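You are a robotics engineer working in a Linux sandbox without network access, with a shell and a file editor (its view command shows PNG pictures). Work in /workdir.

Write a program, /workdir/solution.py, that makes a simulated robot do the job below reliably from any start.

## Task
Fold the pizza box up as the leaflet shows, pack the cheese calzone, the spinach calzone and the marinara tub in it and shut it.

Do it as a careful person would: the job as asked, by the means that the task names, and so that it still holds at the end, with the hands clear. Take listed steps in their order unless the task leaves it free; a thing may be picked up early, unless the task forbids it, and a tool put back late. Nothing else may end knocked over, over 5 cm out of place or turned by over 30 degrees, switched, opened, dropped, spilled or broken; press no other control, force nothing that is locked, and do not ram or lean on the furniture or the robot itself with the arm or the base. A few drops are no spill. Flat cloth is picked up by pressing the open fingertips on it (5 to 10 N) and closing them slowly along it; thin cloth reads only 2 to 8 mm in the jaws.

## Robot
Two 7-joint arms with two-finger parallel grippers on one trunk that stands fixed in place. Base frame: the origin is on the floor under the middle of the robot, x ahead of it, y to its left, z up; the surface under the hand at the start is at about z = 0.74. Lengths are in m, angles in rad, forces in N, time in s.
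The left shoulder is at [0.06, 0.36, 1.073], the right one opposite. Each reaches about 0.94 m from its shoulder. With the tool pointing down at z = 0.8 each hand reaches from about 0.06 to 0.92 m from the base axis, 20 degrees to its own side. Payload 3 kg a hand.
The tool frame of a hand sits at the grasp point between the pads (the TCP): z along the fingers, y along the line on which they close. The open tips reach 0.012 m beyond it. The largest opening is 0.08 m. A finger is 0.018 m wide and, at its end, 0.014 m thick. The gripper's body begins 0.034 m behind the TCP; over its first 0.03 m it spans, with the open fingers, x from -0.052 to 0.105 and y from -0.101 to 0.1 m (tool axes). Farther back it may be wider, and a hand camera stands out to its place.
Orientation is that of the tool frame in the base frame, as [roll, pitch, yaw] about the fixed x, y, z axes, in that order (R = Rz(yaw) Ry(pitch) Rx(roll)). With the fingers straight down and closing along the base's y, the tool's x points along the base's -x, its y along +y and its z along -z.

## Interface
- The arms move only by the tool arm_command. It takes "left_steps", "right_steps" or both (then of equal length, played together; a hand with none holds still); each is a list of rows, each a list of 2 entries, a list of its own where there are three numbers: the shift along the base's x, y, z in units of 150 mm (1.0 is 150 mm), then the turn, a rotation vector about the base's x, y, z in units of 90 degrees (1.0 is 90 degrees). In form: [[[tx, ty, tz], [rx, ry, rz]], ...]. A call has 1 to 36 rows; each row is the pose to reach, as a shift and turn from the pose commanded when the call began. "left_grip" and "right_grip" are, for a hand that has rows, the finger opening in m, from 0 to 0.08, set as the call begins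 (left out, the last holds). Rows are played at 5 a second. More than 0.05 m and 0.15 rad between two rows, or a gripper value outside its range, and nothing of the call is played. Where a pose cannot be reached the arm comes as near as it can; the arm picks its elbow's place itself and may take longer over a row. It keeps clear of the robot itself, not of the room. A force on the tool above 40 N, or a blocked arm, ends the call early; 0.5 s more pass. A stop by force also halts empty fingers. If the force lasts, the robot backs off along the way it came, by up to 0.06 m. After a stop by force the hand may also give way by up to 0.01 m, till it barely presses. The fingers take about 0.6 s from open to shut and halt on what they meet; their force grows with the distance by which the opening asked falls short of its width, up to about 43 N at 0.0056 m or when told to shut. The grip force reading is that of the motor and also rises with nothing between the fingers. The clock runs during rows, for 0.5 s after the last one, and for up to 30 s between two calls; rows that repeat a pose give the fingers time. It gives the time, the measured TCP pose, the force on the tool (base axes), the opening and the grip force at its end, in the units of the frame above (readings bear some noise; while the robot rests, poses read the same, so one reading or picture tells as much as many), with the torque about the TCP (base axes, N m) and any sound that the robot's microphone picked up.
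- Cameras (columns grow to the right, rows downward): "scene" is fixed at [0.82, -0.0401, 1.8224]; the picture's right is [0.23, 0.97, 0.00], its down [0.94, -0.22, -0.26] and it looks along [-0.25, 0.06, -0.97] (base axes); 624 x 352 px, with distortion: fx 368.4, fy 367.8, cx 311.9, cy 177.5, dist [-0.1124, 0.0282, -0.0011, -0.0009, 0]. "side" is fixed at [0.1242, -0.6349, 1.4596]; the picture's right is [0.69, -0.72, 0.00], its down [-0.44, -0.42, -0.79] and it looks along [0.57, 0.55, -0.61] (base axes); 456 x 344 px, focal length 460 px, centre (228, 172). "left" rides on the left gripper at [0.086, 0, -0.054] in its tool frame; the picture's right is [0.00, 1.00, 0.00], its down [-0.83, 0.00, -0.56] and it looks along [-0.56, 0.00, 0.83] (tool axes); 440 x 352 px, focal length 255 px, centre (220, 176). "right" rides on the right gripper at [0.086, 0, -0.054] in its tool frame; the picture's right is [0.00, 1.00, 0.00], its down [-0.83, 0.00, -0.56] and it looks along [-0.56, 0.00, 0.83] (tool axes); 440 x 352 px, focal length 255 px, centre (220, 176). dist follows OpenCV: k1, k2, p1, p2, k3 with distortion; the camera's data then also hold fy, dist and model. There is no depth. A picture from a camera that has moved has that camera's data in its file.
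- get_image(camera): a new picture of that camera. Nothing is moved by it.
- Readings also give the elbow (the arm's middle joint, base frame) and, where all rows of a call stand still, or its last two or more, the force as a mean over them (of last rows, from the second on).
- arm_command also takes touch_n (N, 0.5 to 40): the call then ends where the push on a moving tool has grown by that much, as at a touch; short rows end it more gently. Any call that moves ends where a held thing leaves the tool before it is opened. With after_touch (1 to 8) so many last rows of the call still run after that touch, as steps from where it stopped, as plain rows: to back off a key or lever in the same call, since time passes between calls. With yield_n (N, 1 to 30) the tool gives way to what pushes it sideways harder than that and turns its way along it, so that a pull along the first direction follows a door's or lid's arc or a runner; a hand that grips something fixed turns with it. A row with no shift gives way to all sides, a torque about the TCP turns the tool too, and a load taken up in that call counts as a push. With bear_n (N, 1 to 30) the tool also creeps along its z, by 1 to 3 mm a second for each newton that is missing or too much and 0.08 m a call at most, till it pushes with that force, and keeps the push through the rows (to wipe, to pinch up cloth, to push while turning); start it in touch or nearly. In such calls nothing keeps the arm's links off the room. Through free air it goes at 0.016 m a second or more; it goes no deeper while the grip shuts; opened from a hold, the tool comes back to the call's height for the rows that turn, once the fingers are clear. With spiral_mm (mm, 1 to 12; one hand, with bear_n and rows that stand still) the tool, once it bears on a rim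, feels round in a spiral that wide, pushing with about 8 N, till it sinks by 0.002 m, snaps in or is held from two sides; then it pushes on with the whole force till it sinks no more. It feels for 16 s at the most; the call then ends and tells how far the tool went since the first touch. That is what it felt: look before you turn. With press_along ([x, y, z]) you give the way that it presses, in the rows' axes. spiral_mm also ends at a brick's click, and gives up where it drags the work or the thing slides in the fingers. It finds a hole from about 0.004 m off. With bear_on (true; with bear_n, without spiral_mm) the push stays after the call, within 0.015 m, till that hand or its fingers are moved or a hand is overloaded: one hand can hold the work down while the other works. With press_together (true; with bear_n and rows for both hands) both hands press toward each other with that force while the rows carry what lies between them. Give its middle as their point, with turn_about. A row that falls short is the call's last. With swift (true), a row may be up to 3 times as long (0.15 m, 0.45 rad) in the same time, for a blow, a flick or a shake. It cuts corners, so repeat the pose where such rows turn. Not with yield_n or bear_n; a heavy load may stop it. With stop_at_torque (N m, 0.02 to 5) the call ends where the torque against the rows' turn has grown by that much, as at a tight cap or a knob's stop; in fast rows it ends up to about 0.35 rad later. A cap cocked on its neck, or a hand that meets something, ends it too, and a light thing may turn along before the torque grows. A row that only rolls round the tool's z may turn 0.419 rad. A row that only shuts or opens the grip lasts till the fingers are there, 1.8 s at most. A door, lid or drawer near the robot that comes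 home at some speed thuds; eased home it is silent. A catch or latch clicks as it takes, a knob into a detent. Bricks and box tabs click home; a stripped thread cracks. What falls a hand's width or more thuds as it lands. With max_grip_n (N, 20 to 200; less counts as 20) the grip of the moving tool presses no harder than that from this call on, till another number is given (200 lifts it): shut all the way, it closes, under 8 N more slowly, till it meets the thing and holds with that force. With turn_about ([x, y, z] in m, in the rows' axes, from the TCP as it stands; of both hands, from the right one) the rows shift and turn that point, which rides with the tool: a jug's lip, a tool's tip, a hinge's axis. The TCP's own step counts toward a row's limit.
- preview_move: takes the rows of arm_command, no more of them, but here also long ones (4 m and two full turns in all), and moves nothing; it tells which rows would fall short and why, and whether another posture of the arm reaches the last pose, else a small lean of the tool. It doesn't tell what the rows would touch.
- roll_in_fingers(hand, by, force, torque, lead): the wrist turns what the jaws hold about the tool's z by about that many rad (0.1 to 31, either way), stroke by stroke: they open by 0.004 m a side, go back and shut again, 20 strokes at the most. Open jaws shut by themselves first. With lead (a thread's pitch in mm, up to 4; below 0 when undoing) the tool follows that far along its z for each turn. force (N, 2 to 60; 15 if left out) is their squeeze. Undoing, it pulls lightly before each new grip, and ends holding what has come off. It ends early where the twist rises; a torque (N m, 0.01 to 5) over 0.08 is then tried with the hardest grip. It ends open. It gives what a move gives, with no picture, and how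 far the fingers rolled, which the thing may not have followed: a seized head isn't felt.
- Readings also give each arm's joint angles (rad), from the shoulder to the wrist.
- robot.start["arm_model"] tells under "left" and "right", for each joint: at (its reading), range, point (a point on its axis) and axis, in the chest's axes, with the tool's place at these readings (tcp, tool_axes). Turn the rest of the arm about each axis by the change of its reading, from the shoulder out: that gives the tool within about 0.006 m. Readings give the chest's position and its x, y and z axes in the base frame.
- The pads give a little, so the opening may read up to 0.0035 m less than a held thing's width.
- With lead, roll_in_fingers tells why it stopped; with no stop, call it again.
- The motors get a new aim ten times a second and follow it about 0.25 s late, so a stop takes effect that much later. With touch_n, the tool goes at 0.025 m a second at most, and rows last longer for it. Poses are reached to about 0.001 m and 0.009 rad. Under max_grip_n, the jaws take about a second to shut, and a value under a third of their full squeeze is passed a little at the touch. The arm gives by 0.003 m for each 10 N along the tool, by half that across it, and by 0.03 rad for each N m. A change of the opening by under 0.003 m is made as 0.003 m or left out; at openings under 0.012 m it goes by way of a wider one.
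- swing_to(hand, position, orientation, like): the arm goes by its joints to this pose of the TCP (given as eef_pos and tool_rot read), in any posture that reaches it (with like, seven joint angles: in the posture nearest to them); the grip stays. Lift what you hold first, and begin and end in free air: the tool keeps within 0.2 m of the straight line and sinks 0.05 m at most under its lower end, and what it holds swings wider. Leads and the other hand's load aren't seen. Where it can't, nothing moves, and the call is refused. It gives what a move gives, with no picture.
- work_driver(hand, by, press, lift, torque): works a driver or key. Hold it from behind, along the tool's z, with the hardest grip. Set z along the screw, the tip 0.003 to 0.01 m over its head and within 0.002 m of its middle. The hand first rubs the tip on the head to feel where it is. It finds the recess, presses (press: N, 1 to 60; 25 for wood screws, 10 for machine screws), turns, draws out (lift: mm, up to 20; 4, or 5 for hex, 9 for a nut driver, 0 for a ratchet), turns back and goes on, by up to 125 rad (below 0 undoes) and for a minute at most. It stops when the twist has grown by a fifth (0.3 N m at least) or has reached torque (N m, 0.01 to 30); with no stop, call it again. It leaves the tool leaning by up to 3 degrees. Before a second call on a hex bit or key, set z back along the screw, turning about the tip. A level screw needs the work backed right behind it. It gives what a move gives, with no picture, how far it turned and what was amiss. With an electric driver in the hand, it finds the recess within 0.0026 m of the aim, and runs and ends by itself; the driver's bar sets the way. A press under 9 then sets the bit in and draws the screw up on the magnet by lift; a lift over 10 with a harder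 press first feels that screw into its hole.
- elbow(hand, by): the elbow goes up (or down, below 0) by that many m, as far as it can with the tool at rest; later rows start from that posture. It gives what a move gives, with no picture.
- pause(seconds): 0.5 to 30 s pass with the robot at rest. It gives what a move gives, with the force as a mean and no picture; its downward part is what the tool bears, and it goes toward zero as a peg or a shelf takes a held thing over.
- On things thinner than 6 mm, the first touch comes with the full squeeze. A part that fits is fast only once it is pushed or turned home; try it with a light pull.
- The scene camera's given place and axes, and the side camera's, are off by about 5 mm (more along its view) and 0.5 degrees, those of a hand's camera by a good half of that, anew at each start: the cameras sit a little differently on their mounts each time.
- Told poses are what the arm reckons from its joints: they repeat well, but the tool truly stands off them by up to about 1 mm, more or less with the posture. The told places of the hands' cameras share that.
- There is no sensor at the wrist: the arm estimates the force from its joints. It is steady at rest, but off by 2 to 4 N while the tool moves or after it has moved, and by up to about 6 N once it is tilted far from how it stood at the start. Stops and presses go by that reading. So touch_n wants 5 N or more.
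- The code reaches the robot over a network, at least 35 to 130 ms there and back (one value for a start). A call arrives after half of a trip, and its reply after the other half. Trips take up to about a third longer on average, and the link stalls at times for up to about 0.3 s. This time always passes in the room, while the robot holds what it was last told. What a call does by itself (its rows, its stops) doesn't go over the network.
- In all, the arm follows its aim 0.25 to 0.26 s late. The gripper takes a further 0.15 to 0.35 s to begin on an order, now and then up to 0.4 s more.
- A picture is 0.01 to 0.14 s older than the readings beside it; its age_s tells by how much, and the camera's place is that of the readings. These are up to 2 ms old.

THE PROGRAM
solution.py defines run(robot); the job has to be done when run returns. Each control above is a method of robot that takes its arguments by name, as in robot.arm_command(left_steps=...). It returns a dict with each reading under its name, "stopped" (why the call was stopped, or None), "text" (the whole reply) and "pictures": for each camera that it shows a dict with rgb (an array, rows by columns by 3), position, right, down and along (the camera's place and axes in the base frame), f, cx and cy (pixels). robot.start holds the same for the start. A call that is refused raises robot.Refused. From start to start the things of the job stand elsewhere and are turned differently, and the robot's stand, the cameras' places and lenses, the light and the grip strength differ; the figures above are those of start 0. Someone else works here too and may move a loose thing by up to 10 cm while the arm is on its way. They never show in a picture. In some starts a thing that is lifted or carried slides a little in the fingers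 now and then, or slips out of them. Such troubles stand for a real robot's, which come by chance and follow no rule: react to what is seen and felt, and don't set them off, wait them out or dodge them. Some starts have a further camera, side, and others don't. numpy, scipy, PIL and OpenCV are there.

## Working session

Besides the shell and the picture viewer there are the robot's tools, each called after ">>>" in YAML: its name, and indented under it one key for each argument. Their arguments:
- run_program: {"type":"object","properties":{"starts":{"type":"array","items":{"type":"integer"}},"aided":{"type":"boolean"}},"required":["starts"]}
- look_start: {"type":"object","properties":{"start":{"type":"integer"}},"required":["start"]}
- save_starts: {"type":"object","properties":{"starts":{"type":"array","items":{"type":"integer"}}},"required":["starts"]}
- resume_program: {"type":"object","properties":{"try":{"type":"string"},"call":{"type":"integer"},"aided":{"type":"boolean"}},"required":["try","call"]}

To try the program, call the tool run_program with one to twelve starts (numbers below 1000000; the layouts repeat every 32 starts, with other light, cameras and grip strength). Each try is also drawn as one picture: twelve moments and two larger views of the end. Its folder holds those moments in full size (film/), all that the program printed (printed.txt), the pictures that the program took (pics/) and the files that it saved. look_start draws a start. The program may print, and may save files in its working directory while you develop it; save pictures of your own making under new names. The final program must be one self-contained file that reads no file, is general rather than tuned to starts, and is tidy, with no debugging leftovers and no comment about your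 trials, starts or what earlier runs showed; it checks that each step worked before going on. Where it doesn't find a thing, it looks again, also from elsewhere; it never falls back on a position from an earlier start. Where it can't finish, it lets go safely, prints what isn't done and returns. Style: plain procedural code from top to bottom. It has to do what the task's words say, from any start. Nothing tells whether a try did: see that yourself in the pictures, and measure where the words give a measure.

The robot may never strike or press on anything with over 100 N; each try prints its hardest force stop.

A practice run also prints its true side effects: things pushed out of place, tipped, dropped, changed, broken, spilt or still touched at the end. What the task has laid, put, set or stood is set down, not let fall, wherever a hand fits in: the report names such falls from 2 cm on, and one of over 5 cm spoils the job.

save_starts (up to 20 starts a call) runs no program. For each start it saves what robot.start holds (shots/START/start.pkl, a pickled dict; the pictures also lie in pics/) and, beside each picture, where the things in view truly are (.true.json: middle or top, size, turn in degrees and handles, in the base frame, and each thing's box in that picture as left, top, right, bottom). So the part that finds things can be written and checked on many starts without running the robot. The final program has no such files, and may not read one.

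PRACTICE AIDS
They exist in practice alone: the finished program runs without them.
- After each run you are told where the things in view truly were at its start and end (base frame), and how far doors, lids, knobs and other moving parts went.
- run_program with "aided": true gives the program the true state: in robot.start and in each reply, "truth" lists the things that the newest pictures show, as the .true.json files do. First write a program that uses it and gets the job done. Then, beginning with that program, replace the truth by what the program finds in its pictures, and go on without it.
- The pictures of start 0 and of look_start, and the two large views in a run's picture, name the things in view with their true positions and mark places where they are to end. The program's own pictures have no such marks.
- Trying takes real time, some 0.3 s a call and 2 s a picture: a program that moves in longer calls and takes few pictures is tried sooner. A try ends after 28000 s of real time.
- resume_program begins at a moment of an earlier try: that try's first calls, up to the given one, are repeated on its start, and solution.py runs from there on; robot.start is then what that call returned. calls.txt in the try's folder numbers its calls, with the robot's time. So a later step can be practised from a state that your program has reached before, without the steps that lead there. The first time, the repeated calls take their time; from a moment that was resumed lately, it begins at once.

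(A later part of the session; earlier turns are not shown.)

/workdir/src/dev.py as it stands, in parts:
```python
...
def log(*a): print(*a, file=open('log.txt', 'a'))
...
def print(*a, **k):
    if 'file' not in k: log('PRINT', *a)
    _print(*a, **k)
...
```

>>> run_program:
  starts: [13,3,8,9,20,11]
  aided: true

```text
start 13: the program ran to its end; ended at 550 s after 387 calls; force stops 0; side effects: none; picture: runs/075_start13/film.png
truly, at the start (base frame, m): pizza box middle [0.63, -0.259, 0.741], turned -161.0 degrees; cheese calzone middle [0.583, 0.03, 0.753], turned -124.0 degrees; pizza box inside top [0.631, -0.26, 0.743], turned -161.0 degrees; spinach calzone middle [0.766, 0.072, 0.753], turned 90.0 degrees; marinara tub middle [0.687, 0.061, 0.754], turned 120.0 degrees; pizza box right side middle [0.519, -0.298, 0.741], turned to 0.0 degrees (shut 90.0, open 0.0); pizza box right front ear middle [0.478, -0.182, 0.741], turned to -0.0 degrees (shut 90.0, open 0.0); pizza box right back ear middle [0.559, -0.413, 0.741], turned to 0.0 degrees (shut 90.0, open 0.0); pizza box front wall middle [0.589, -0.142, 0.741], turned to -0.0 degrees (shut 90.0, open 0.0); pizza box wall top middle [0.58, -0.114, 0.741], turned to -0.0 degrees (shut 90.0, open 0.0); pizza box back wall middle [0.671, -0.375, 0.741], turned to -0.0 degrees (shut 90.0, open 0.0); pizza box inner wall middle [0.57, -0.086, 0.741], turned to -0.0 degrees (shut 90.0, open 0.0); pizza box left side middle [0.742, -0.219, 0.741], turned to 0.0 degrees (shut 90.0, open 0.0); pizza box left front ear middle [0.701, -0.104, 0.741], turned to -0.0 degrees (shut 90.0, open 0.0); pizza box right lid wing middle [0.609, -0.525, 0.741], turned to 0.0 degrees (shut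 90.0, open 0.0); pizza box left back ear middle [0.782, -0.335, 0.741], turned to 0.0 degrees (shut 90.0, open 0.0)
truly, at the end (base frame, m): pizza box middle [0.63, -0.259, 0.741], turned -161.0 degrees; cheese calzone middle [0.583, 0.03, 0.753], turned -124.0 degrees; pizza box inside top [0.631, -0.26, 0.743], turned -161.0 degrees; spinach calzone middle [0.766, 0.065, 0.753], turned 93.0 degrees; marinara tub middle [0.687, 0.061, 0.754], turned 120.0 degrees; pizza box left front ear middle [0.701, -0.104, 0.741], turned to -0.0 degrees (shut 90.0, open 0.0); pizza box inner wall middle [0.57, -0.086, 0.741], turned to -0.0 degrees (shut 90.0, open 0.0); pizza box wall top middle [0.58, -0.114, 0.741], turned to -0.0 degrees (shut 90.0, open 0.0); pizza box front wall middle [0.589, -0.142, 0.741], turned to -0.0 degrees (shut 90.0, open 0.0); pizza box left side middle [0.742, -0.219, 0.741], turned to 0.0 degrees (shut 90.0, open 0.0); pizza box right lid wing middle [0.609, -0.525, 0.741], turned to 0.0 degrees (shut 90.0, open 0.0); pizza box right back ear middle [0.559, -0.413, 0.741], turned to 0.0 degrees (shut 90.0, open 0.0); pizza box right front ear middle [0.478, -0.182, 0.741], turned to -0.0 degrees (shut 90.0, open 0.0); pizza box left back ear middle [0.782, -0.335, 0.741], turned to 0.0 degrees (shut 90.0, open 0.0); box leaflet middle [0.965, -0.315, 0.873], turned -88.0 degrees; pizza box lid middle [0.71, -0.486, 0.741], turned to 0.0 degrees (shut 90.0, open 0.0)
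truly, parts that move: pizza box right side turns from 90 (shut) to 0 (open) degrees: 0 at the start, 0 to 0 on the way, 0 at the end; pizza box right front ear turns from 90 (shut) to 0 (open) degrees: -0 at the start, -0 to -0 on the way, -0 at the end; pizza box right back ear turns from 90 (shut) to 0 (open) degrees: 0 at the start, 0 to 0 on the way, 0 at the end; pizza box front wall turns from 90 (shut) to 0 (open) degrees: -0 at the start, -0 to -0 on the way, -0 at the end; pizza box wall top turns from 90 (shut) to 0 (open) degrees: -0 at the start, -0 to -0 on the way, -0 at the end; pizza box back wall turns from 90 (shut) to 0 (open) degrees: -0 at the start, -0 to -0 on the way, -0 at the end; pizza box inner wall turns from 90 (shut) to 0 (open) degrees: -0 at the start, -0 to -0 on the way, -0 at the end; pizza box left side turns from 90 (shut) to 0 (open) degrees: 0 at the start, 0 to 0 on the way, 0 at the end

start 3: the program ran to its end; ended at 413 s after 303 calls; force stops 0; side effects: none; picture: runs/075_start3/film.png
truly, at the start (base frame, m): pizza box middle [0.666, -0.201, 0.741], turned 169.0 degrees; cheese calzone middle [0.591, 0.106, 0.753], turned -165.0 degrees; pizza box inside top [0.666, -0.203, 0.743], turned 169.0 degrees; spinach calzone middle [0.765, 0.126, 0.753], turned 69.0 degrees; marinara tub middle [0.656, 0.223, 0.754], turned -86.0 degrees; pizza box back wall middle [0.642, -0.322, 0.741], turned to -0.0 degrees (shut 90.0, open 0.0); pizza box right side middle [0.55, -0.178, 0.741], turned to 0.0 degrees (shut 90.0, open 0.0); pizza box left side middle [0.782, -0.225, 0.741], turned to 0.0 degrees (shut 90.0, open 0.0); pizza box right back ear middle [0.526, -0.298, 0.741], turned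 to 0.0 degrees (shut 90.0, open 0.0); pizza box front wall middle [0.691, -0.081, 0.741], turned to -0.0 degrees (shut 90.0, open 0.0); pizza box left back ear middle [0.758, -0.345, 0.741], turned to 0.0 degrees (shut 90.0, open 0.0); pizza box wall top middle [0.696, -0.051, 0.741], turned to -0.0 degrees (shut 90.0, open 0.0); pizza box right front ear middle [0.575, -0.058, 0.741], turned to -0.0 degrees (shut 90.0, open 0.0); pizza box left front ear middle [0.806, -0.105, 0.741], turned to -0.0 degrees (shut 90.0, open 0.0); pizza box inner wall middle [0.702, -0.022, 0.741], turned to -0.0 degrees (shut 90.0, open 0.0); pizza box lid middle [0.619, -0.438, 0.741], turned to 0.0 degrees (shut 90.0, open 0.0)
truly, at the end (base frame, m): pizza box middle [0.666, -0.201, 0.741], turned 169.0 degrees; cheese calzone middle [0.591, 0.106, 0.753], turned -165.0 degrees; pizza box inside top [0.666, -0.203, 0.743], turned 169.0 degrees; spinach calzone middle [0.766, 0.127, 0.753], turned 64.0 degrees; marinara tub middle [0.656, 0.223, 0.754], turned -86.0 degrees; pizza box inner wall middle [0.702, -0.022, 0.741], turned to -0.0 degrees (shut 90.0, open 0.0); pizza box wall top middle [0.696, -0.051, 0.741], turned to -0.0 degrees (shut 90.0, open 0.0); pizza box front wall middle [0.691, -0.081, 0.741], turned to -0.0 degrees (shut 90.0, open 0.0); pizza box left front ear middle [0.806, -0.105, 0.741], turned to -0.0 degrees (shut 90.0, open 0.0); pizza box right front ear middle [0.575, -0.058, 0.741], turned to -0.0 degrees (shut 90.0, open 0.0); pizza box lid flap middle [0.596, -0.549, 0.741], turned to 0.0 degrees (shut 90.0, open 0.0); pizza box left side middle [0.782, -0.225, 0.741], turned to 0.0 degrees (shut 90.0, open 0.0); pizza box right lid wing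 middle [0.512, -0.42, 0.741], turned to 0.0 degrees (shut 90.0, open 0.0); pizza box right side middle [0.55, -0.178, 0.741], turned to 0.0 degrees (shut 90.0, open 0.0); pizza box lid middle [0.619, -0.438, 0.741], turned to 0.0 degrees (shut 90.0, open 0.0); pizza box right back ear middle [0.526, -0.298, 0.741], turned to 0.0 degrees (shut 90.0, open 0.0)
truly, parts that move: pizza box back wall turns from 90 (shut) to 0 (open) degrees: -0 at the start, -0 to -0 on the way, -0 at the end; pizza box right side turns from 90 (shut) to 0 (open) degrees: 0 at the start, 0 to 0 on the way, 0 at the end; pizza box left side turns from 90 (shut) to 0 (open) degrees: 0 at the start, 0 to 0 on the way, 0 at the end; pizza box right back ear turns from 90 (shut) to 0 (open) degrees: 0 at the start, 0 to 0 on the way, 0 at the end; pizza box front wall turns from 90 (shut) to 0 (open) degrees: -0 at the start, -0 to -0 on the way, -0 at the end; pizza box left back ear turns from 90 (shut) to 0 (open) degrees: 0 at the start, 0 to 0 on the way, 0 at the end; pizza box wall top turns from 90 (shut) to 0 (open) degrees: -0 at the start, -0 to -0 on the way, -0 at the end; pizza box right front ear turns from 90 (shut) to 0 (open) degrees: -0 at the start, -0 to -0 on the way, -0 at the end

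start 8: the program ran to its end; ended at 582 s after 415 calls; force stops 0; side effects: none; picture: runs/075_start8/film.png
truly, at the start (base frame, m): pizza box middle [0.633, -0.242, 0.741], turned -169.0 degrees; cheese calzone middle [0.549, 0.212, 0.753], turned 64.0 degrees; pizza box inside top [0.634, -0.244, 0.743], turned -169.0 degrees; spinach calzone middle [0.674, 0.045, 0.753], turned -6.0 degrees; marinara tub middle [0.687, 0.269, 0.754], turned 163.0 degrees; pizza box right side middle [0.517, -0.264, 0.741], turned to 0.0 degrees (shut 90.0, open 0.0); pizza box right front ear middle [0.495, -0.143, 0.741], turned to -0.0 degrees (shut 90.0, open 0.0); pizza box front wall middle [0.611, -0.121, 0.741], turned to -0.0 degrees (shut 90.0, open 0.0); pizza box wall top middle [0.605, -0.091, 0.741], turned to -0.0 degrees (shut 90.0, open 0.0); pizza box right back ear middle [0.54, -0.384, 0.741], turned to 0.0 degrees (shut 90.0, open 0.0); pizza box inner wall middle [0.6, -0.062, 0.741], turned to -0.0 degrees (shut 90.0, open 0.0); pizza box back wall middle [0.656, -0.363, 0.741], turned to -0.0 degrees (shut 90.0, open 0.0); pizza box left side middle [0.75, -0.22, 0.741], turned to 0.0 degrees (shut 90.0, open 0.0); pizza box left front ear middle [0.727, -0.1, 0.741], turned to -0.0 degrees (shut 90.0, open 0.0); pizza box left back ear middle [0.772, -0.341, 0.741], turned to 0.0 degrees (shut 90.0, open 0.0); pizza box right lid wing middle [0.572, -0.502, 0.741], turned to 0.0 degrees (shut 90.0, open 0.0)
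truly, at the end (base frame, m): pizza box middle [0.633, -0.242, 0.741], turned -169.0 degrees; cheese calzone middle [0.549, 0.212, 0.753], turned 64.0 degrees; pizza box inside top [0.634, -0.244, 0.743], turned -169.0 degrees; spinach calzone middle [0.665, 0.046, 0.753], turned -1.0 degrees; marinara tub middle [0.687, 0.269, 0.754], turned 163.0 degrees; pizza box inner wall middle [0.6, -0.062, 0.741], turned to -0.0 degrees (shut 90.0, open 0.0); pizza box wall top middle [0.605, -0.091, 0.741], turned to -0.0 degrees (shut 90.0, open 0.0); pizza box left front ear middle [0.727, -0.1, 0.741], turned to -0.0 degrees (shut 90.0, open 0.0); pizza box front wall middle [0.611, -0.121, 0.741], turned to -0.0 degrees (shut 90.0, open 0.0); pizza box right front ear middle [0.495, -0.143, 0.741], turned to -0.0 degrees (shut 90.0, open 0.0); pizza box left side middle [0.75, -0.22, 0.741], turned to 0.0 degrees (shut 90.0, open 0.0); box leaflet middle [1.011, -0.033, 0.873], turned -77.0 degrees; pizza box right lid wing middle [0.572, -0.502, 0.741], turned to 0.0 degrees (shut 90.0, open 0.0); pizza box right side middle [0.517, -0.264, 0.741], turned to 0.0 degrees (shut 90.0, open 0.0); pizza box right back ear middle [0.54, -0.384, 0.741], turned to 0.0 degrees (shut 90.0, open 0.0); pizza box left back ear middle [0.772, -0.341, 0.741], turned to 0.0 degrees (shut 90.0, open 0.0)
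truly, parts that move: pizza box right side turns from 90 (shut) to 0 (open) degrees: 0 at the start, 0 to 0 on the way, 0 at the end; pizza box right front ear turns from 90 (shut) to 0 (open) degrees: -0 at the start, -0 to -0 on the way, -0 at the end; pizza box front wall turns from 90 (shut) to 0 (open) degrees: -0 at the start, -0 to -0 on the way, -0 at the end; pizza box wall top turns from 90 (shut) to 0 (open) degrees: -0 at the start, -0 to -0 on the way, -0 at the end; pizza box right back ear turns from 90 (shut) to 0 (open) degrees: 0 at the start, 0 to 0 on the way, 0 at the end; pizza box inner wall turns from 90 (shut) to 0 (open) degrees: -0 at the start, -0 to -0 on the way, -0 at the end; pizza box back wall turns from 90 (shut) to 0 (open) degrees: -0 at the start, -0 to -0 on the way, -0 at the end; pizza box left side turns from 90 (shut) to 0 (open) degrees: 0 at the start, 0 to 0 on the way, 0 at the end

start 9: the program ran to its end; ended at 510 s after 371 calls; force stops 0; side effects: none; picture: runs/075_start9/film.png
truly, at the start (base frame, m): pizza box middle [0.645, -0.173, 0.741], turned -176.0 degrees; cheese calzone middle [0.533, 0.114, 0.753], turned 139.0 degrees; pizza box inside top [0.645, -0.175, 0.743], turned -176.0 degrees; spinach calzone middle [0.761, 0.215, 0.753], turned 119.0 degrees; marinara tub middle [0.705, 0.102, 0.754], turned -172.0 degrees; pizza box right back ear middle [0.536, -0.304, 0.741], turned to 0.0 degrees (shut 90.0, open 0.0); pizza box right side middle [0.527, -0.182, 0.741], turned to 0.0 degrees (shut 90.0, open 0.0); pizza box back wall middle [0.654, -0.296, 0.741], turned to -0.0 degrees (shut 90.0, open 0.0); pizza box right lid wing middle [0.556, -0.426, 0.741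], turned to 0.0 degrees (shut 90.0, open 0.0); pizza box lid middle [0.663, -0.414, 0.741], turned to 0.0 degrees (shut 90.0, open 0.0); pizza box right front ear middle [0.518, -0.06, 0.741], turned to -0.0 degrees (shut 90.0, open 0.0); pizza box front wall middle [0.635, -0.05, 0.741], turned to -0.0 degrees (shut 90.0, open 0.0); pizza box left back ear middle [0.772, -0.286, 0.741], turned to 0.0 degrees (shut 90.0, open 0.0); pizza box left side middle [0.762, -0.164, 0.741], turned to 0.0 degrees (shut 90.0, open 0.0); pizza box inner wall middle [0.631, 0.009, 0.741], turned to -0.0 degrees (shut 90.0, open 0.0); pizza box wall top middle [0.633, -0.02, 0.741], turned to -0.0 degrees (shut 90.0, open 0.0)
truly, at the end (base frame, m): pizza box middle [0.645, -0.173, 0.741], turned -176.0 degrees; cheese calzone middle [0.533, 0.114, 0.753], turned 139.0 degrees; pizza box inside top [0.645, -0.175, 0.743], turned -176.0 degrees; spinach calzone middle [0.76, 0.217, 0.753], turned 118.0 degrees; marinara tub middle [0.705, 0.102, 0.754], turned -172.0 degrees; pizza box inner wall middle [0.631, 0.009, 0.741], turned to -0.0 degrees (shut 90.0, open 0.0); pizza box left front ear middle [0.753, -0.042, 0.741], turned to -0.0 degrees (shut 90.0, open 0.0); pizza box wall top middle [0.633, -0.02, 0.741], turned to -0.0 degrees (shut 90.0, open 0.0); pizza box front wall middle [0.635, -0.05, 0.741], turned to -0.0 degrees (shut 90.0, open 0.0); pizza box right lid wing middle [0.556, -0.426, 0.741], turned to 0.0 degrees (shut 90.0, open 0.0); pizza box right front ear middle [0.518, -0.06, 0.741], turned to -0.0 degrees (shut 90.0, open 0.0); pizza box left side middle [0.762, -0.164, 0.741], turned to 0.0 degrees (shut 90.0, open 0.0); pizza box lid flap middle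 [0.672, -0.527, 0.741], turned to 0.0 degrees (shut 90.0, open 0.0); box leaflet middle [0.992, -0.145, 0.873], turned -75.0 degrees; pizza box lid middle [0.663, -0.414, 0.741], turned to 0.0 degrees (shut 90.0, open 0.0); pizza box right back ear middle [0.536, -0.304, 0.741], turned to 0.0 degrees (shut 90.0, open 0.0)
truly, parts that move: pizza box right back ear turns from 90 (shut) to 0 (open) degrees: 0 at the start, 0 to 0 on the way, 0 at the end; pizza box right side turns from 90 (shut) to 0 (open) degrees: 0 at the start, 0 to 0 on the way, 0 at the end; pizza box back wall turns from 90 (shut) to 0 (open) degrees: -0 at the start, -0 to -0 on the way, -0 at the end; pizza box right lid wing turns from 90 (shut) to 0 (open) degrees: 0 at the start, 0 to 0 on the way, 0 at the end; pizza box lid turns from 90 (shut) to 0 (open) degrees: 0 at the start, 0 to 0 on the way, 0 at the end; pizza box right front ear turns from 90 (shut) to 0 (open) degrees: -0 at the start, -0 to -0 on the way, -0 at the end; pizza box front wall turns from 90 (shut) to 0 (open) degrees: -0 at the start, -0 to -0 on the way, -0 at the end; pizza box left back ear turns from 90 (shut) to 0 (open) degrees: 0 at the start, 0 to 0 on the way, 0 at the end

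start 20: the program ran to its end; ended at 726 s after 511 calls; force stops 0; side effects: calzone broken; picture: runs/075_start20/film.png
truly, at the start (base frame, m): pizza box middle [0.689, -0.115, 0.741], turned -167.0 degrees; cheese calzone middle [0.626, 0.18, 0.753], turned 95.0 degrees; pizza box inside top [0.689, -0.116, 0.743], turned -167.0 degrees; spinach calzone middle [0.759, 0.282, 0.753], turned 82.0 degrees; marinara tub middle [0.796, 0.114, 0.754], turned -83.0 degrees; pizza box right side middle [0.574, -0.142, 0.741], turned to 0.0 degrees (shut 90.0, open 0.0); pizza box right back ear middle [0.602, -0.261, 0.741], turned to 0.0 degrees (shut 90.0, open 0.0); pizza box inner wall middle [0.647, 0.063, 0.741], turned to -0.0 degrees (shut 90.0, open 0.0); pizza box wall top middle [0.653, 0.034, 0.741], turned to -0.0 degrees (shut 90.0, open 0.0); pizza box right front ear middle [0.546, -0.023, 0.741], turned to -0.0 degrees (shut 90.0, open 0.0); pizza box back wall middle [0.717, -0.235, 0.741], turned to -0.0 degrees (shut 90.0, open 0.0); pizza box front wall middle [0.66, 0.005, 0.741], turned to -0.0 degrees (shut 90.0, open 0.0); pizza box right lid wing middle [0.641, -0.378, 0.741], turned to 0.0 degrees (shut 90.0, open 0.0); pizza box left front ear middle [0.775, 0.032, 0.741], turned to -0.0 degrees (shut 90.0, open 0.0); pizza box lid middle [0.745, -0.35, 0.741], turned to 0.0 degrees (shut 90.0, open 0.0); pizza box left side middle [0.804, -0.087, 0.741], turned to 0.0 degrees (shut 90.0, open 0.0)
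truly, at the end (base frame, m): pizza box middle [0.689, -0.115, 0.741], turned -167.0 degrees; cheese calzone middle [0.626, 0.18, 0.753], turned 95.0 degrees; pizza box inside top [0.689, -0.116, 0.743], turned -167.0 degrees; spinach calzone middle [0.76, 0.273, 0.753], turned 87.0 degrees; marinara tub middle [0.796, 0.114, 0.754], turned -83.0 degrees; pizza box inner wall middle [0.647, 0.063, 0.741], turned to -0.0 degrees (shut 90.0, open 0.0); pizza box left front ear middle [0.775, 0.032, 0.741], turned to -0.0 degrees (shut 90.0, open 0.0); pizza box wall top middle [0.653, 0.034, 0.741], turned to -0.0 degrees (shut 90.0, open 0.0); pizza box front wall middle [0.66, 0.005, 0.741], turned to -0.0 degrees (shut 90.0, open 0.0); pizza box left side middle [0.804, -0.087, 0.741], turned to 0.0 degrees (shut 90.0, open 0.0); pizza box right front ear middle [0.546, -0.023, 0.741], turned to -0.0 degrees (shut 90.0, open 0.0); pizza box right lid wing middle [0.641, -0.378, 0.741], turned to 0.0 degrees (shut 90.0, open 0.0)
truly, parts that move: pizza box right side turns from 90 (shut) to 0 (open) degrees: 0 at the start, 0 to 0 on the way, 0 at the end; pizza box right back ear turns from 90 (shut) to 0 (open) degrees: 0 at the start, 0 to 0 on the way, 0 at the end; pizza box inner wall turns from 90 (shut) to 0 (open) degrees: -0 at the start, -0 to -0 on the way, -0 at the end; pizza box wall top turns from 90 (shut) to 0 (open) degrees: -0 at the start, -0 to -0 on the way, -0 at the end; pizza box right front ear turns from 90 (shut) to 0 (open) degrees: -0 at the start, -0 to -0 on the way, -0 at the end; pizza box back wall turns from 90 (shut) to 0 (open) degrees: -0 at the start, -0 to -0 on the way, -0 at the end; pizza box front wall turns from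 90 (shut) to 0 (open) degrees: -0 at the start, -0 to -0 on the way, -0 at the end; pizza box right lid wing turns from 90 (shut) to 0 (open) degrees: 0 at the start, 0 to 0 on the way, 0 at the end

start 11: the program ran to its end; ended at 673 s after 487 calls; force stops 0; side effects: none; picture: runs/075_start11/film.png
truly, at the start (base frame, m): pizza box middle [0.649, -0.285, 0.741], turned -164.0 degrees; cheese calzone middle [0.632, 0.039, 0.753], turned -85.0 degrees; pizza box inside top [0.649, -0.287, 0.743], turned -164.0 degrees; spinach calzone middle [0.614, 0.194, 0.753], turned -55.0 degrees; marinara tub middle [0.817, -0.007, 0.754], turned -151.0 degrees; pizza box right side middle [0.535, -0.318, 0.741], turned to 0.0 degrees (shut 90.0, open 0.0); pizza box right front ear middle [0.501, -0.2, 0.741], turned to -0.0 degrees (shut 90.0, open 0.0); pizza box right back ear middle [0.569, -0.435, 0.741], turned to 0.0 degrees (shut 90.0, open 0.0); pizza box front wall middle [0.615, -0.167, 0.741], turned to -0.0 degrees (shut 90.0, open 0.0); pizza box wall top middle [0.606, -0.138, 0.741], turned to -0.0 degrees (shut 90.0, open 0.0); pizza box inner wall middle [0.598, -0.11, 0.741], turned to 0.0 degrees (shut 90.0, open 0.0); pizza box back wall middle [0.683, -0.404, 0.741], turned to -0.0 degrees (shut 90.0, open 0.0); pizza box left side middle [0.762, -0.252, 0.741], turned to 0.0 degrees (shut 90.0, open 0.0); pizza box left front ear middle [0.728, -0.135, 0.741], turned to -0.0 degrees (shut 90.0, open 0.0); pizza box right lid wing middle [0.613, -0.55, 0.741], turned to 0.0 degrees (shut 90.0, open 0.0)
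truly, at the end (base frame, m): pizza box middle [0.649, -0.285, 0.741], turned -164.0 degrees; cheese calzone middle [0.632, 0.039, 0.753], turned -85.0 degrees; pizza box inside top [0.649, -0.287, 0.743], turned -164.0 degrees; spinach calzone middle [0.611, 0.196, 0.753], turned -55.0 degrees; marinara tub middle [0.817, -0.007, 0.754], turned -151.0 degrees; pizza box inner wall middle [0.598, -0.11, 0.741], turned to 0.0 degrees (shut 90.0, open 0.0); pizza box wall top middle [0.606, -0.138, 0.741], turned to -0.0 degrees (shut 90.0, open 0.0); pizza box left front ear middle [0.728, -0.135, 0.741], turned to -0.0 degrees (shut 90.0, open 0.0); pizza box right lid wing middle [0.613, -0.55, 0.741], turned to 0.0 degrees (shut 90.0, open 0.0); pizza box front wall middle [0.615, -0.167, 0.741], turned to -0.0 degrees (shut 90.0, open 0.0); pizza box right back ear middle [0.569, -0.435, 0.741], turned to 0.0 degrees (shut 90.0, open 0.0); pizza box right front ear middle [0.501, -0.2, 0.741], turned to -0.0 degrees (shut 90.0, open 0.0); pizza box right side middle [0.535, -0.318, 0.741], turned to 0.0 degrees (shut 90.0, open 0.0); pizza box lid middle [0.715, -0.517, 0.741], turned to 0.0 degrees (shut 90.0, open 0.0)
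truly, parts that move: pizza box right side turns from 90 (shut) to 0 (open) degrees: 0 at the start, 0 to 0 on the way, 0 at the end; pizza box right front ear turns from 90 (shut) to 0 (open) degrees: -0 at the start, -0 to -0 on the way, -0 at the end; pizza box right back ear turns from 90 (shut) to 0 (open) degrees: 0 at the start, 0 to 0 on the way, 0 at the end; pizza box front wall turns from 90 (shut) to 0 (open) degrees: -0 at the start, -0 to -0 on the way, -0 at the end; pizza box wall top turns from 90 (shut) to 0 (open) degrees: -0 at the start, -0 to -0 on the way, -0 at the end; pizza box inner wall turns from 90 (shut) to 0 (open) degrees: 0 at the start, 0 to 0 on the way, 0 at the end; pizza box back wall turns from 90 (shut) to 0 (open) degrees: -0 at the start, -0 to -0 on the way, -0 at the end; pizza box left side turns from 90 (shut) to 0 (open) degrees: 0 at the start, 0 to 0 on the way, 0 at the end
```

```bash
cd /workdir; for d in runs/075*; do echo $d; grep -h "XX\|Error" $d/log.txt | cut -c4-200 | sed 's/ False//' | paste -sd';'; done
```

```text
runs/075_start11
46.0>46.0/0.6 45.0>45.3/2.1 44.9>45.1/2.9 44.8>44.2/6.0 4 | 44.2/6.1;45.0>44.0/5.8 2 | 44.0/6.1;45.0>45.3/1.2 44.9>44.0/5.3 3 | 44.0/5.5;46.0>46.2/1.0 45.7>45.8/1.7 45.5>44.4/5.4 3 | 44.4/5.9;46.0>45.8/0.9 45.3>44.2/5.4 2 | 44.2/5.7;43.1>42.9/0.7 42.4>41.6/5.9 5 | 41.6/6.1;42.1>41.4/5.9 5 | 41.4/5.8;42.1>41.6/5.6 5 | 41.6/6.0;43.1>43.1/0.8 42.1>42.7/1.5 42.0>42.2/2.8S 6 | 42.2/2.7;42.1>41.4/6.3 5 | 41.4/6.6;43.1>43.6/0.3 42.1>41.6/6.0 5 | 41.6/6.0;42.1>41.6/6.6 5 | 41.6/6.0;43.1>42.9/1.8 42.4>42.7/2.3 42.3>41.8/6.4 6 | 41.8/6.2;44.0>43.8/0.9 43.2>42.0/5.5 4 | 42.0/5.6;42.1>41.6/6.9 5 | 41.6/5.5;42.1>41.4/6.6 5 | 41.4/5.9;42.1>41.6/6.3 5 | 41.6/5.9;42.1>41.8/5.9 5 | 41.8/6.1;42.1>41.8/5.5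 5 | 41.8/5.5;43.1>43.3/0.5 42.1>42.7/1.0 42.0>42.2/3.0 41.9>41.4/6.4 7 | 41.4/6.3
runs/075_start13
46.0>45.5/2.0 45.3>44.5/4.9 2 | 44.5/4.4;46.0>45.9/1.6 45.6>44.6/4.7 2 | 44.6/5.0;46.0>46.2/2.1 45.9>45.0/5.3 2 | 45.0/5.3;46.0>45.1/4.7 1 | 45.1/5.4;46.0>45.3/4.8S 1 | 45.3/5.6;46.0>44.8/4.8 1 | 44.8/4.8;44.0>44.4/0.8 43.8>43.8/2.1 43.5>42.6/5.0 5 | 42.6/4.8;44.0>44.2/0.8 43.6>43.7/2.0 43.4>42.6/5.0 5 | 42.6/4.8;45.0>44.7/0.3 44.0>44.0/1.5 43.5>42.6/5.1 4 | 42.6/4.9;46.0>45.6/0.4 45.0>44.7/0.7 44.1>44.1/0.9 43.6>42.8/4.8 4 | 42.8/4.8;44.0>44.1/0.7 43.6>42.6/4.9 4 | 42.6/4.8;44.0>44.0/1.1 43.5>42.7/4.9 4 | 42.7/5.0;44.0>44.0/1.0 43.5>43.5/1.8S 43.2>42.5/5.0 5 | 42.5/4.7;45.0>44.6/0.7 44.0>42.7/4.0 3 | 42.7/4.4;44.0>43.9/1.1 43.5>42.2/4.5 4 | 42.2/4.6;43.1>42.4/4.5 4 | 42.4/5.2;45.0>45.4/0.4 43.1>42.1/4.4 4 | 42.1/4.4;44.0>44.3/0.5 43.1>42.2/5.4 4 | 42.2/5.1;44.0>44.3/0.3 43.1>42.3/5.8 4 | 42.3/5.1;44.0>44.4/0.3 43.1>42.5/5.5 4 | 42.5/5.1
runs/075_start20
46.0>46.1/0.5 45.5>45.5/1.8 45.2>45.2/2.7S 44.8>44.1/6.4 4 | 44.1/6.1;46.0>46.3/0.7 45.7>45.6/2.2 45.2>45.4/1.9 45.1>44.4/6.4 4 | 44.4/5.8;45.0>44.2/5.8 2 | 44.2/4.9;45.0>44.1/6.1 2 | 44.1/6.6;46.0>46.2/0.3 45.0>44.2/6.1 2 | 44.2/5.4;46.0>46.4/0.8 45.9>45.8/1.0 45.3>44.5/4.8 3 | 44.5/5.0;46.0>45.6/1.0 45.1>45.2/2.3 45.0>44.2/5.6 3 | 44.2/5.8;45.0>44.1/6.6 2 | 44.1/6.1;44.0>44.0/1.2 43.5>42.3/5.3 4 | 42.3/5.5;42.1>42.2/1.9 42.0>41.0/6.3 6 | 41.0/6.4;43.1>43.1/1.2 42.7>43.2/0.3 41.7>42.1/3.2 6 | 41.9/2.7 True;44.0>44.2/0.4 41.2>40.1/5.4 6 | 40.1/5.6;42.1>42.2/0.3 41.2>41.0/3.0 6 | 41.0/2.3;41.2>41.4/2.2 41.1>40.3/5.6 7 | 40.3/6.0;41.2>40.3/6.1 6 | 40.3/6.3;42.1>42.3/0.4 41.2>40.4/5.8 6 | 40.4/6.2;41.2>41.1/1.2 39.9>39.3/6.4 8 | 39.3/6.0;41.2>41.6/0.4 40.2>39.2/5.4 7 | 39.2/5.5;40.2>39.3/6.3 7 | 39.3/5.9;41.2>41.4/0.3 40.2>40.1/3.1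 7 | 40.1/3.6
runs/075_start3
46.0>46.2/1.0 45.7>45.6/1.1 45.2>44.4/4.8 3 | 44.4/5.2;46.0>45.6/1.2 45.1>45.2/2.6 45.0>44.2/5.6 3 | 44.2/5.3;45.0>44.6/5.6 2 | 44.6/5.3;46.0>45.8/1.2 45.3>44.4/5.4 2 | 44.4/4.9;46.0>46.2/1.0 45.0>44.4/5.0 2 | 44.4/5.0;46.0>46.4/0.3 45.0>44.4/5.4 2 | 44.4/5.8;46.0>45.8/0.7 45.3>44.4/5.6 2 | 44.4/5.1;46.0>45.8/1.3 45.4>44.8/5.6 2 | 44.8/4.9;46.0>45.8/0.6 45.2>45.4/2.2S 45.1>44.4/4.8 3 | 44.4/4.8;46.0>45.8/1.2 45.3>45.4/2.3S 45.2>44.4/5.0 3 | 44.4/5.1;46.0>45.8/1.6 45.4>44.4/5.2 2 | 44.4/5.5;46.0>45.6/1.5 45.1>45.2/1.8 44.9>44.2/5.5 3 | 44.2/4.9;45.0>44.2/5.5 2 | 44.2/4.7;45.0>44.0/5.2 2 | 44.0/4.5;46.0>46.0/0.4 45.0>44.2/5.6 2 | 44.2/5.3;45.0>44.4/5.3 2 | 44.4/5.8;46.0>45.6/0.8 45.1>45.2/1.9S 45.0>44.2/5.1 3 | 44.2/5.1;45.0>44.4/5.1 2 | 44.4/5.3;46.0>45.8/1.3 45.4>44.8/5.1 2 | 44.8/5.4;46.0>46.0/1.1 45.6>44.8/5.3 2 | 44.8/5.7
runs/075_start8
46.0>46.0/0.4 45.0>45.4/2.2 44.9>45.2/0.8 43.9>41.6/20.6S 4 | 41.4/20.4;44.0>43.6/4.5 3 | 43.6/4.3;45.0>44.8/0.5 44.0>44.2/1.9 43.9>43.4/4.7 4 | 43.4/4.6;44.0>43.6/4.8 3 | 43.6/5.1;45.0>44.8/1.1 44.3>44.4/1.6 44.1>43.6/4.9 4 | 43.6/4.8;45.0>44.8/1.2 44.2>44.4/1.6 44.1>43.6/4.9 4 | 43.6/4.2;45.0>44.8/1.1 44.4>43.8/4.4 3 | 43.8/3.6;45.0>44.8/0.6 44.2>44.4/1.6 44.1>43.6/4.8 4 | 43.6/4.7;45.0>44.8/1.0 44.0>44.4/1.9 43.9>43.6/4.4 4 | 43.6/4.6;45.0>44.8/1.1 44.3>43.6/4.6 3 | 43.6/4.6;45.0>44.8/0.9 44.0>44.2/1.9 43.9>43.4/4.7 4 | 43.4/4.8;44.0>43.6/4.6 3 | 43.6/4.8;45.0>45.0/0.5 44.4>44.6/1.9 44.2>44.8/0.9 40.9>43.0/7.0 5 | 43.0/6.6;45.0>45.0/0.3 44.0>44.4/1.6 43.9>44.0/2.0 43.8>43.2/5.1 5 | 43.2/4.6;44.0>43.6/4.4 3 | 43.6/4.6;44.0>43.6/4.4 3 | 43.6/4.7;45.0>44.8/1.3 44.2>44.4/2.3 44.1>43.6/4.7 4 | 43.6/5.0;44.0>44.4/2.2 43.9>44.2/2.1 43.8>41.2/21.3 5 | 41.2/20.6;44.0>43.4/4.8 3 | 43.4/4.4;44.0>43.2/4.5 3 | 43.2/4.1
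runs/075_start9
45.0>44.5/5.1 2 | 44.5/5.4;45.0>44.5/4.7 2 | 44.5/5.0;46.0>46.0/1.1 45.5>44.5/5.1 2 | 44.5/4.5;46.0>46.0/0.8 45.5>44.5/4.8 2 | 44.5/4.9;46.0>46.0/1.1 45.5>44.5/4.9 2 | 44.5/5.3;46.0>46.0/0.5 45.4>44.5/4.9 2 | 44.5/4.9;46.0>46.0/0.7 45.5>44.5/4.8 2 | 44.5/3.9;46.0>46.0/1.1 45.5>44.5/5.4 2 | 44.5/4.6;46.0>46.0/1.0 45.5>44.8/5.2 2 | 44.8/4.6;46.0>46.0/1.0 45.5>45.6/2.6 45.4>44.8/4.9 3 | 44.8/4.9;46.0>46.0/1.1 45.6>44.8/4.9 2 | 44.8/4.8;46.0>46.0/1.0 45.4>45.6/1.9 45.3>44.8/5.4 3 | 44.8/5.4;46.0>46.0/1.4 45.6>45.6/2.1S 45.4>44.8/4.9 3 | 44.8/5.1;46.0>46.4/0.9 45.9>44.8/5.2 2 | 44.8/4.7;46.0>46.4/0.4 45.0>44.5/5.6 2 | 44.5/5.1;46.0>45.6/0.9 45.1>45.2/1.4 44.8>45.2/2.1 43.8>43.7/1.2 43.2>43.3/1.3 42.9>42.2/4.7 7 | 42.2/4.8;43.1>43.3/0.7 42.8>42.9/1.6 42.6>42.2/5.8 6 | 42.2/5.0;43.1>43.3/1.3 42.9>43.3/2.6 42.8>42.2/5.0 6 | 42.2/4.5;43.1>43.3/1.1 42.7>42.9/1.6 42.6>42.2/5.0 6 | 42.2/5.5;45.0>45.2/0.8 43.1>43.3/1.5 42.9>42.2/4.9 5 | 42.2/5.0
```

```bash
cd /workdir && python3 - <<'E'
import re
for run,cs in (('075_start11',[5]),('075_start13',[6]),('075_start20',[8,9,10,11,16]),('075_start8',[0,12,17]),('075_start9',[15]),('074_start11',[5]),('074_start20',[13]),('074_start3',[4])):
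    L=open(f'runs/{run}/log.txt').read().split('\n'); cyc=[[]]
    for l in L:
        if l.startswith('XX'): cyc.append([])
        else: cyc[-1].append(l)
    for c in cs:
        print(run,c,' '.join(('|' if 'squeeze' not in l else '')+re.search(r'op(\S+)',l).group(1)+('S' if 'stopped' in l else '') for l in cyc[c][-40:] if ' op' in l))
E
```

```text
075_start11 5 |60.1/0.1 56.1/0.1 49.1/0.1 46.2/0.2 53.0/0.0 48.2/0.2 44.7/0.1 52.6/0.2 48.6/0.0 43.6/0.1 51.7/0.0 47.5/0.0 42.9/0.7 50.8/0.1 46.9/0.0 41.6/5.9 |41.6/6.1 |41.6/6.3 |60.5/0.1
075_start13 6 |59.8/0.1 54.8/0.0 49.1/0.0 46.3/0.0 53.3/0.0 48.3/0.0 45.3/0.0 52.3/0.0 47.3/0.0 44.4/0.8 52.4/0.1 48.4/0.1 43.8/2.1 51.8/0.2 46.8/0.0 42.6/5.0 |42.6/4.8 |42.6/5.9 |59.6/0.1
075_start20 8 |60.1/0.0 56.1/0.0 49.1/0.1 46.1/0.1 53.1/0.0 48.1/0.0 44.5/0.0 52.6/0.0 47.9/0.1 44.0/1.2 51.9/0.2 47.9/0.1 42.3/5.3 |42.3/5.5 |42.2/5.5 |60.2/0.1
075_start20 9 |60.2/0.0 56.2/0.0 49.2/0.1 46.2/0.0 53.2/0.0 48.2/0.1 45.2/0.0 52.2/0.0 47.2/0.1 44.3/0.0 51.3/0.0 46.3/0.1 42.7/0.1 50.8/0.2 46.7/0.0 42.2/1.9 50.2/0.1 45.2/0.1 41.0/6.3 |41.0/6.4 |41.0/5.5 |60.0/0.0
075_start20 10 |60.0/0.2 56.0/0.1 49.0/0.1 46.0/0.1 54.0/0.1 50.0/0.2 45.0/0.0 53.0/0.1 46.9/0.1 43.9/0.1 51.9/0.2 47.9/0.1 43.1/1.2 51.2/0.0 47.1/0.1 43.2/0.3 50.2/0.0 45.3/0.1 42.1/3.2 |41.9/2.7S |41.9/2.5 |60.0/0.1
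075_start20 11 |60.0/0.0 55.9/0.1 49.2/0.1 46.2/0.0 53.2/0.1 48.2/0.0 45.2/0.2 52.2/0.1 47.2/0.1 44.2/0.4 51.2/0.1 46.2/0.1 43.2/0.2 50.2/0.1 45.2/0.1 42.5/0.1 49.5/0.2 44.5/0.1 40.1/5.4 |40.1/5.6 |40.1/5.8 |60.2/0.0
075_start20 16 |60.4/0.0 53.4/0.0 49.4/0.1 46.4/0.0 53.4/0.0 48.4/0.1 45.4/0.2 52.4/0.0 47.4/0.1 44.4/0.0 51.4/0.0 46.4/0.2 43.5/0.0 50.4/0.1 45.4/0.1 42.3/0.0 49.4/0.1 44.4/0.0 41.1/1.2 49.2/0.0 45.2/0.2 41.1/0.1 48.1/0.1 43.1/0.0 39.3/6.4 |39.3/6.0 |39.3/6.6 |60.3/0.1
075_start8 0 |80.0/0.1 |80.0/0.0 |80.0/0.1 |80.0/0.1 |80.0/0.1 |80.0/0.1 |80.0/0.0 |80.0/0.1 |80.0/0.0 |80.0/0.0 |80.0/0.1 |80.0/0.1 |80.0/0.0 |80.0/0.0 |80.0/0.1 |80.0/0.1 |80.0/0.1 |80.0/0.1 55.0/0.0 49.0/0.1 46.0/0.4 53.2/0.1 48.0/0.0 45.4/2.2 53.4/0.1 48.4/0.0 45.2/0.8 52.2/0.2 47.2/0.0 41.6/20.6S |41.4/20.4 |41.6/20.6 |60.4/0.1
075_start8 12 |59.6/0.0 54.6/0.0 48.6/0.0 45.6/0.0 53.6/0.1 48.6/0.1 45.0/0.5 53.0/0.1 48.0/0.0 44.6/1.9 52.6/0.1 47.6/0.1 44.8/0.9 49.4/0.1 43.6/4.0 43.0/7.0 |43.0/6.6 |42.8/6.3 |60.0/0.0
075_start8 17 |59.6/0.1 54.6/0.0 49.6/0.0 45.6/0.0 53.6/0.0 48.6/0.0 44.8/0.1 52.8/0.1 46.8/0.0 44.4/2.2 52.4/0.0 47.6/0.1 44.2/2.1 52.2/0.0 47.2/0.1 41.2/21.3 |41.2/20.6 |41.2/20.9 |60.2/0.1
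075_start9 15 |60.4/0.0 54.3/0.0 49.4/0.1 45.6/0.9 53.6/0.0 47.9/0.2 45.2/1.4 53.2/0.1 48.3/0.1 45.2/2.1 53.2/0.1 48.3/0.1 44.5/0.1 52.4/0.1 46.7/0.1 43.7/1.2 51.7/0.1 46.7/0.1 43.3/1.3 51.3/0.1 46.4/0.1 42.2/4.7 |42.2/4.8 |42.2/5.1 |60.0/0.0
074_start11 5 47.3/0.1 55.2/0.0 51.3/0.0 47.3/0.0 55.2/0.0 51.3/0.2 46.4/0.5 54.3/0.1 50.4/0.1 46.4/0.1 54.6/0.0 50.6/0.0 45.8/1.6 53.9/0.1 48.8/0.2 45.3/0.0 53.2/0.1 49.3/0.0 45.3/0.1 53.2/0.0 49.3/0.1 44.2/0.0 52.4/0.0 47.3/0.0 44.2/0.0 52.4/0.1 48.4/0.0 43.6/1.6 51.5/0.0 46.4/0.0 43.6/0.6 51.7/0.0 47.5/0.0 42.9/1.2 51.0/0.0 47.1/0.0 41.8/5.5 |41.8/6.1 |41.8/6.2 |59.8/0.0
074_start20 13 |59.5/0.1 56.5/0.1 50.7/0.1 47.7/0.0 55.7/0.1 51.7/0.0 46.7/0.0 54.7/0.1 49.7/0.0 46.7/0.0 54.7/0.0 49.0/0.0 45.9/0.0 53.9/0.1 49.9/0.0 45.2/1.4 53.2/0.2 48.2/0.0 44.9/0.0 52.9/0.0 49.0/0.1 43.9/0.1 51.9/0.1 46.9/0.0 43.9/0.0 51.9/0.0 47.9/0.0 43.2/1.3 51.2/0.0 46.2/0.0 42.0/5.9 |42.0/6.2 |42.0/6.3 |60.0/0.0
074_start3 4 |60.2/0.0 56.2/0.1 51.2/0.0 47.2/0.2 55.2/0.1 50.2/0.0 47.2/0.0 55.2/0.1 50.2/0.0 46.2/0.0 54.2/0.1 49.2/0.1 46.2/0.2 54.2/0.1 49.2/0.0 45.6/1.6 53.6/0.1 48.4/0.0 45.2/0.1 53.2/0.0 48.0/0.1 44.2/0.3 52.2/0.1 47.2/0.0 44.2/0.4 52.2/0.1 47.2/0.0 43.6/1.4 51.6/0.0 46.6/0.1 42.4/5.9 |42.4/5.4 |42.4/5.0 |60.4/0.0
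```

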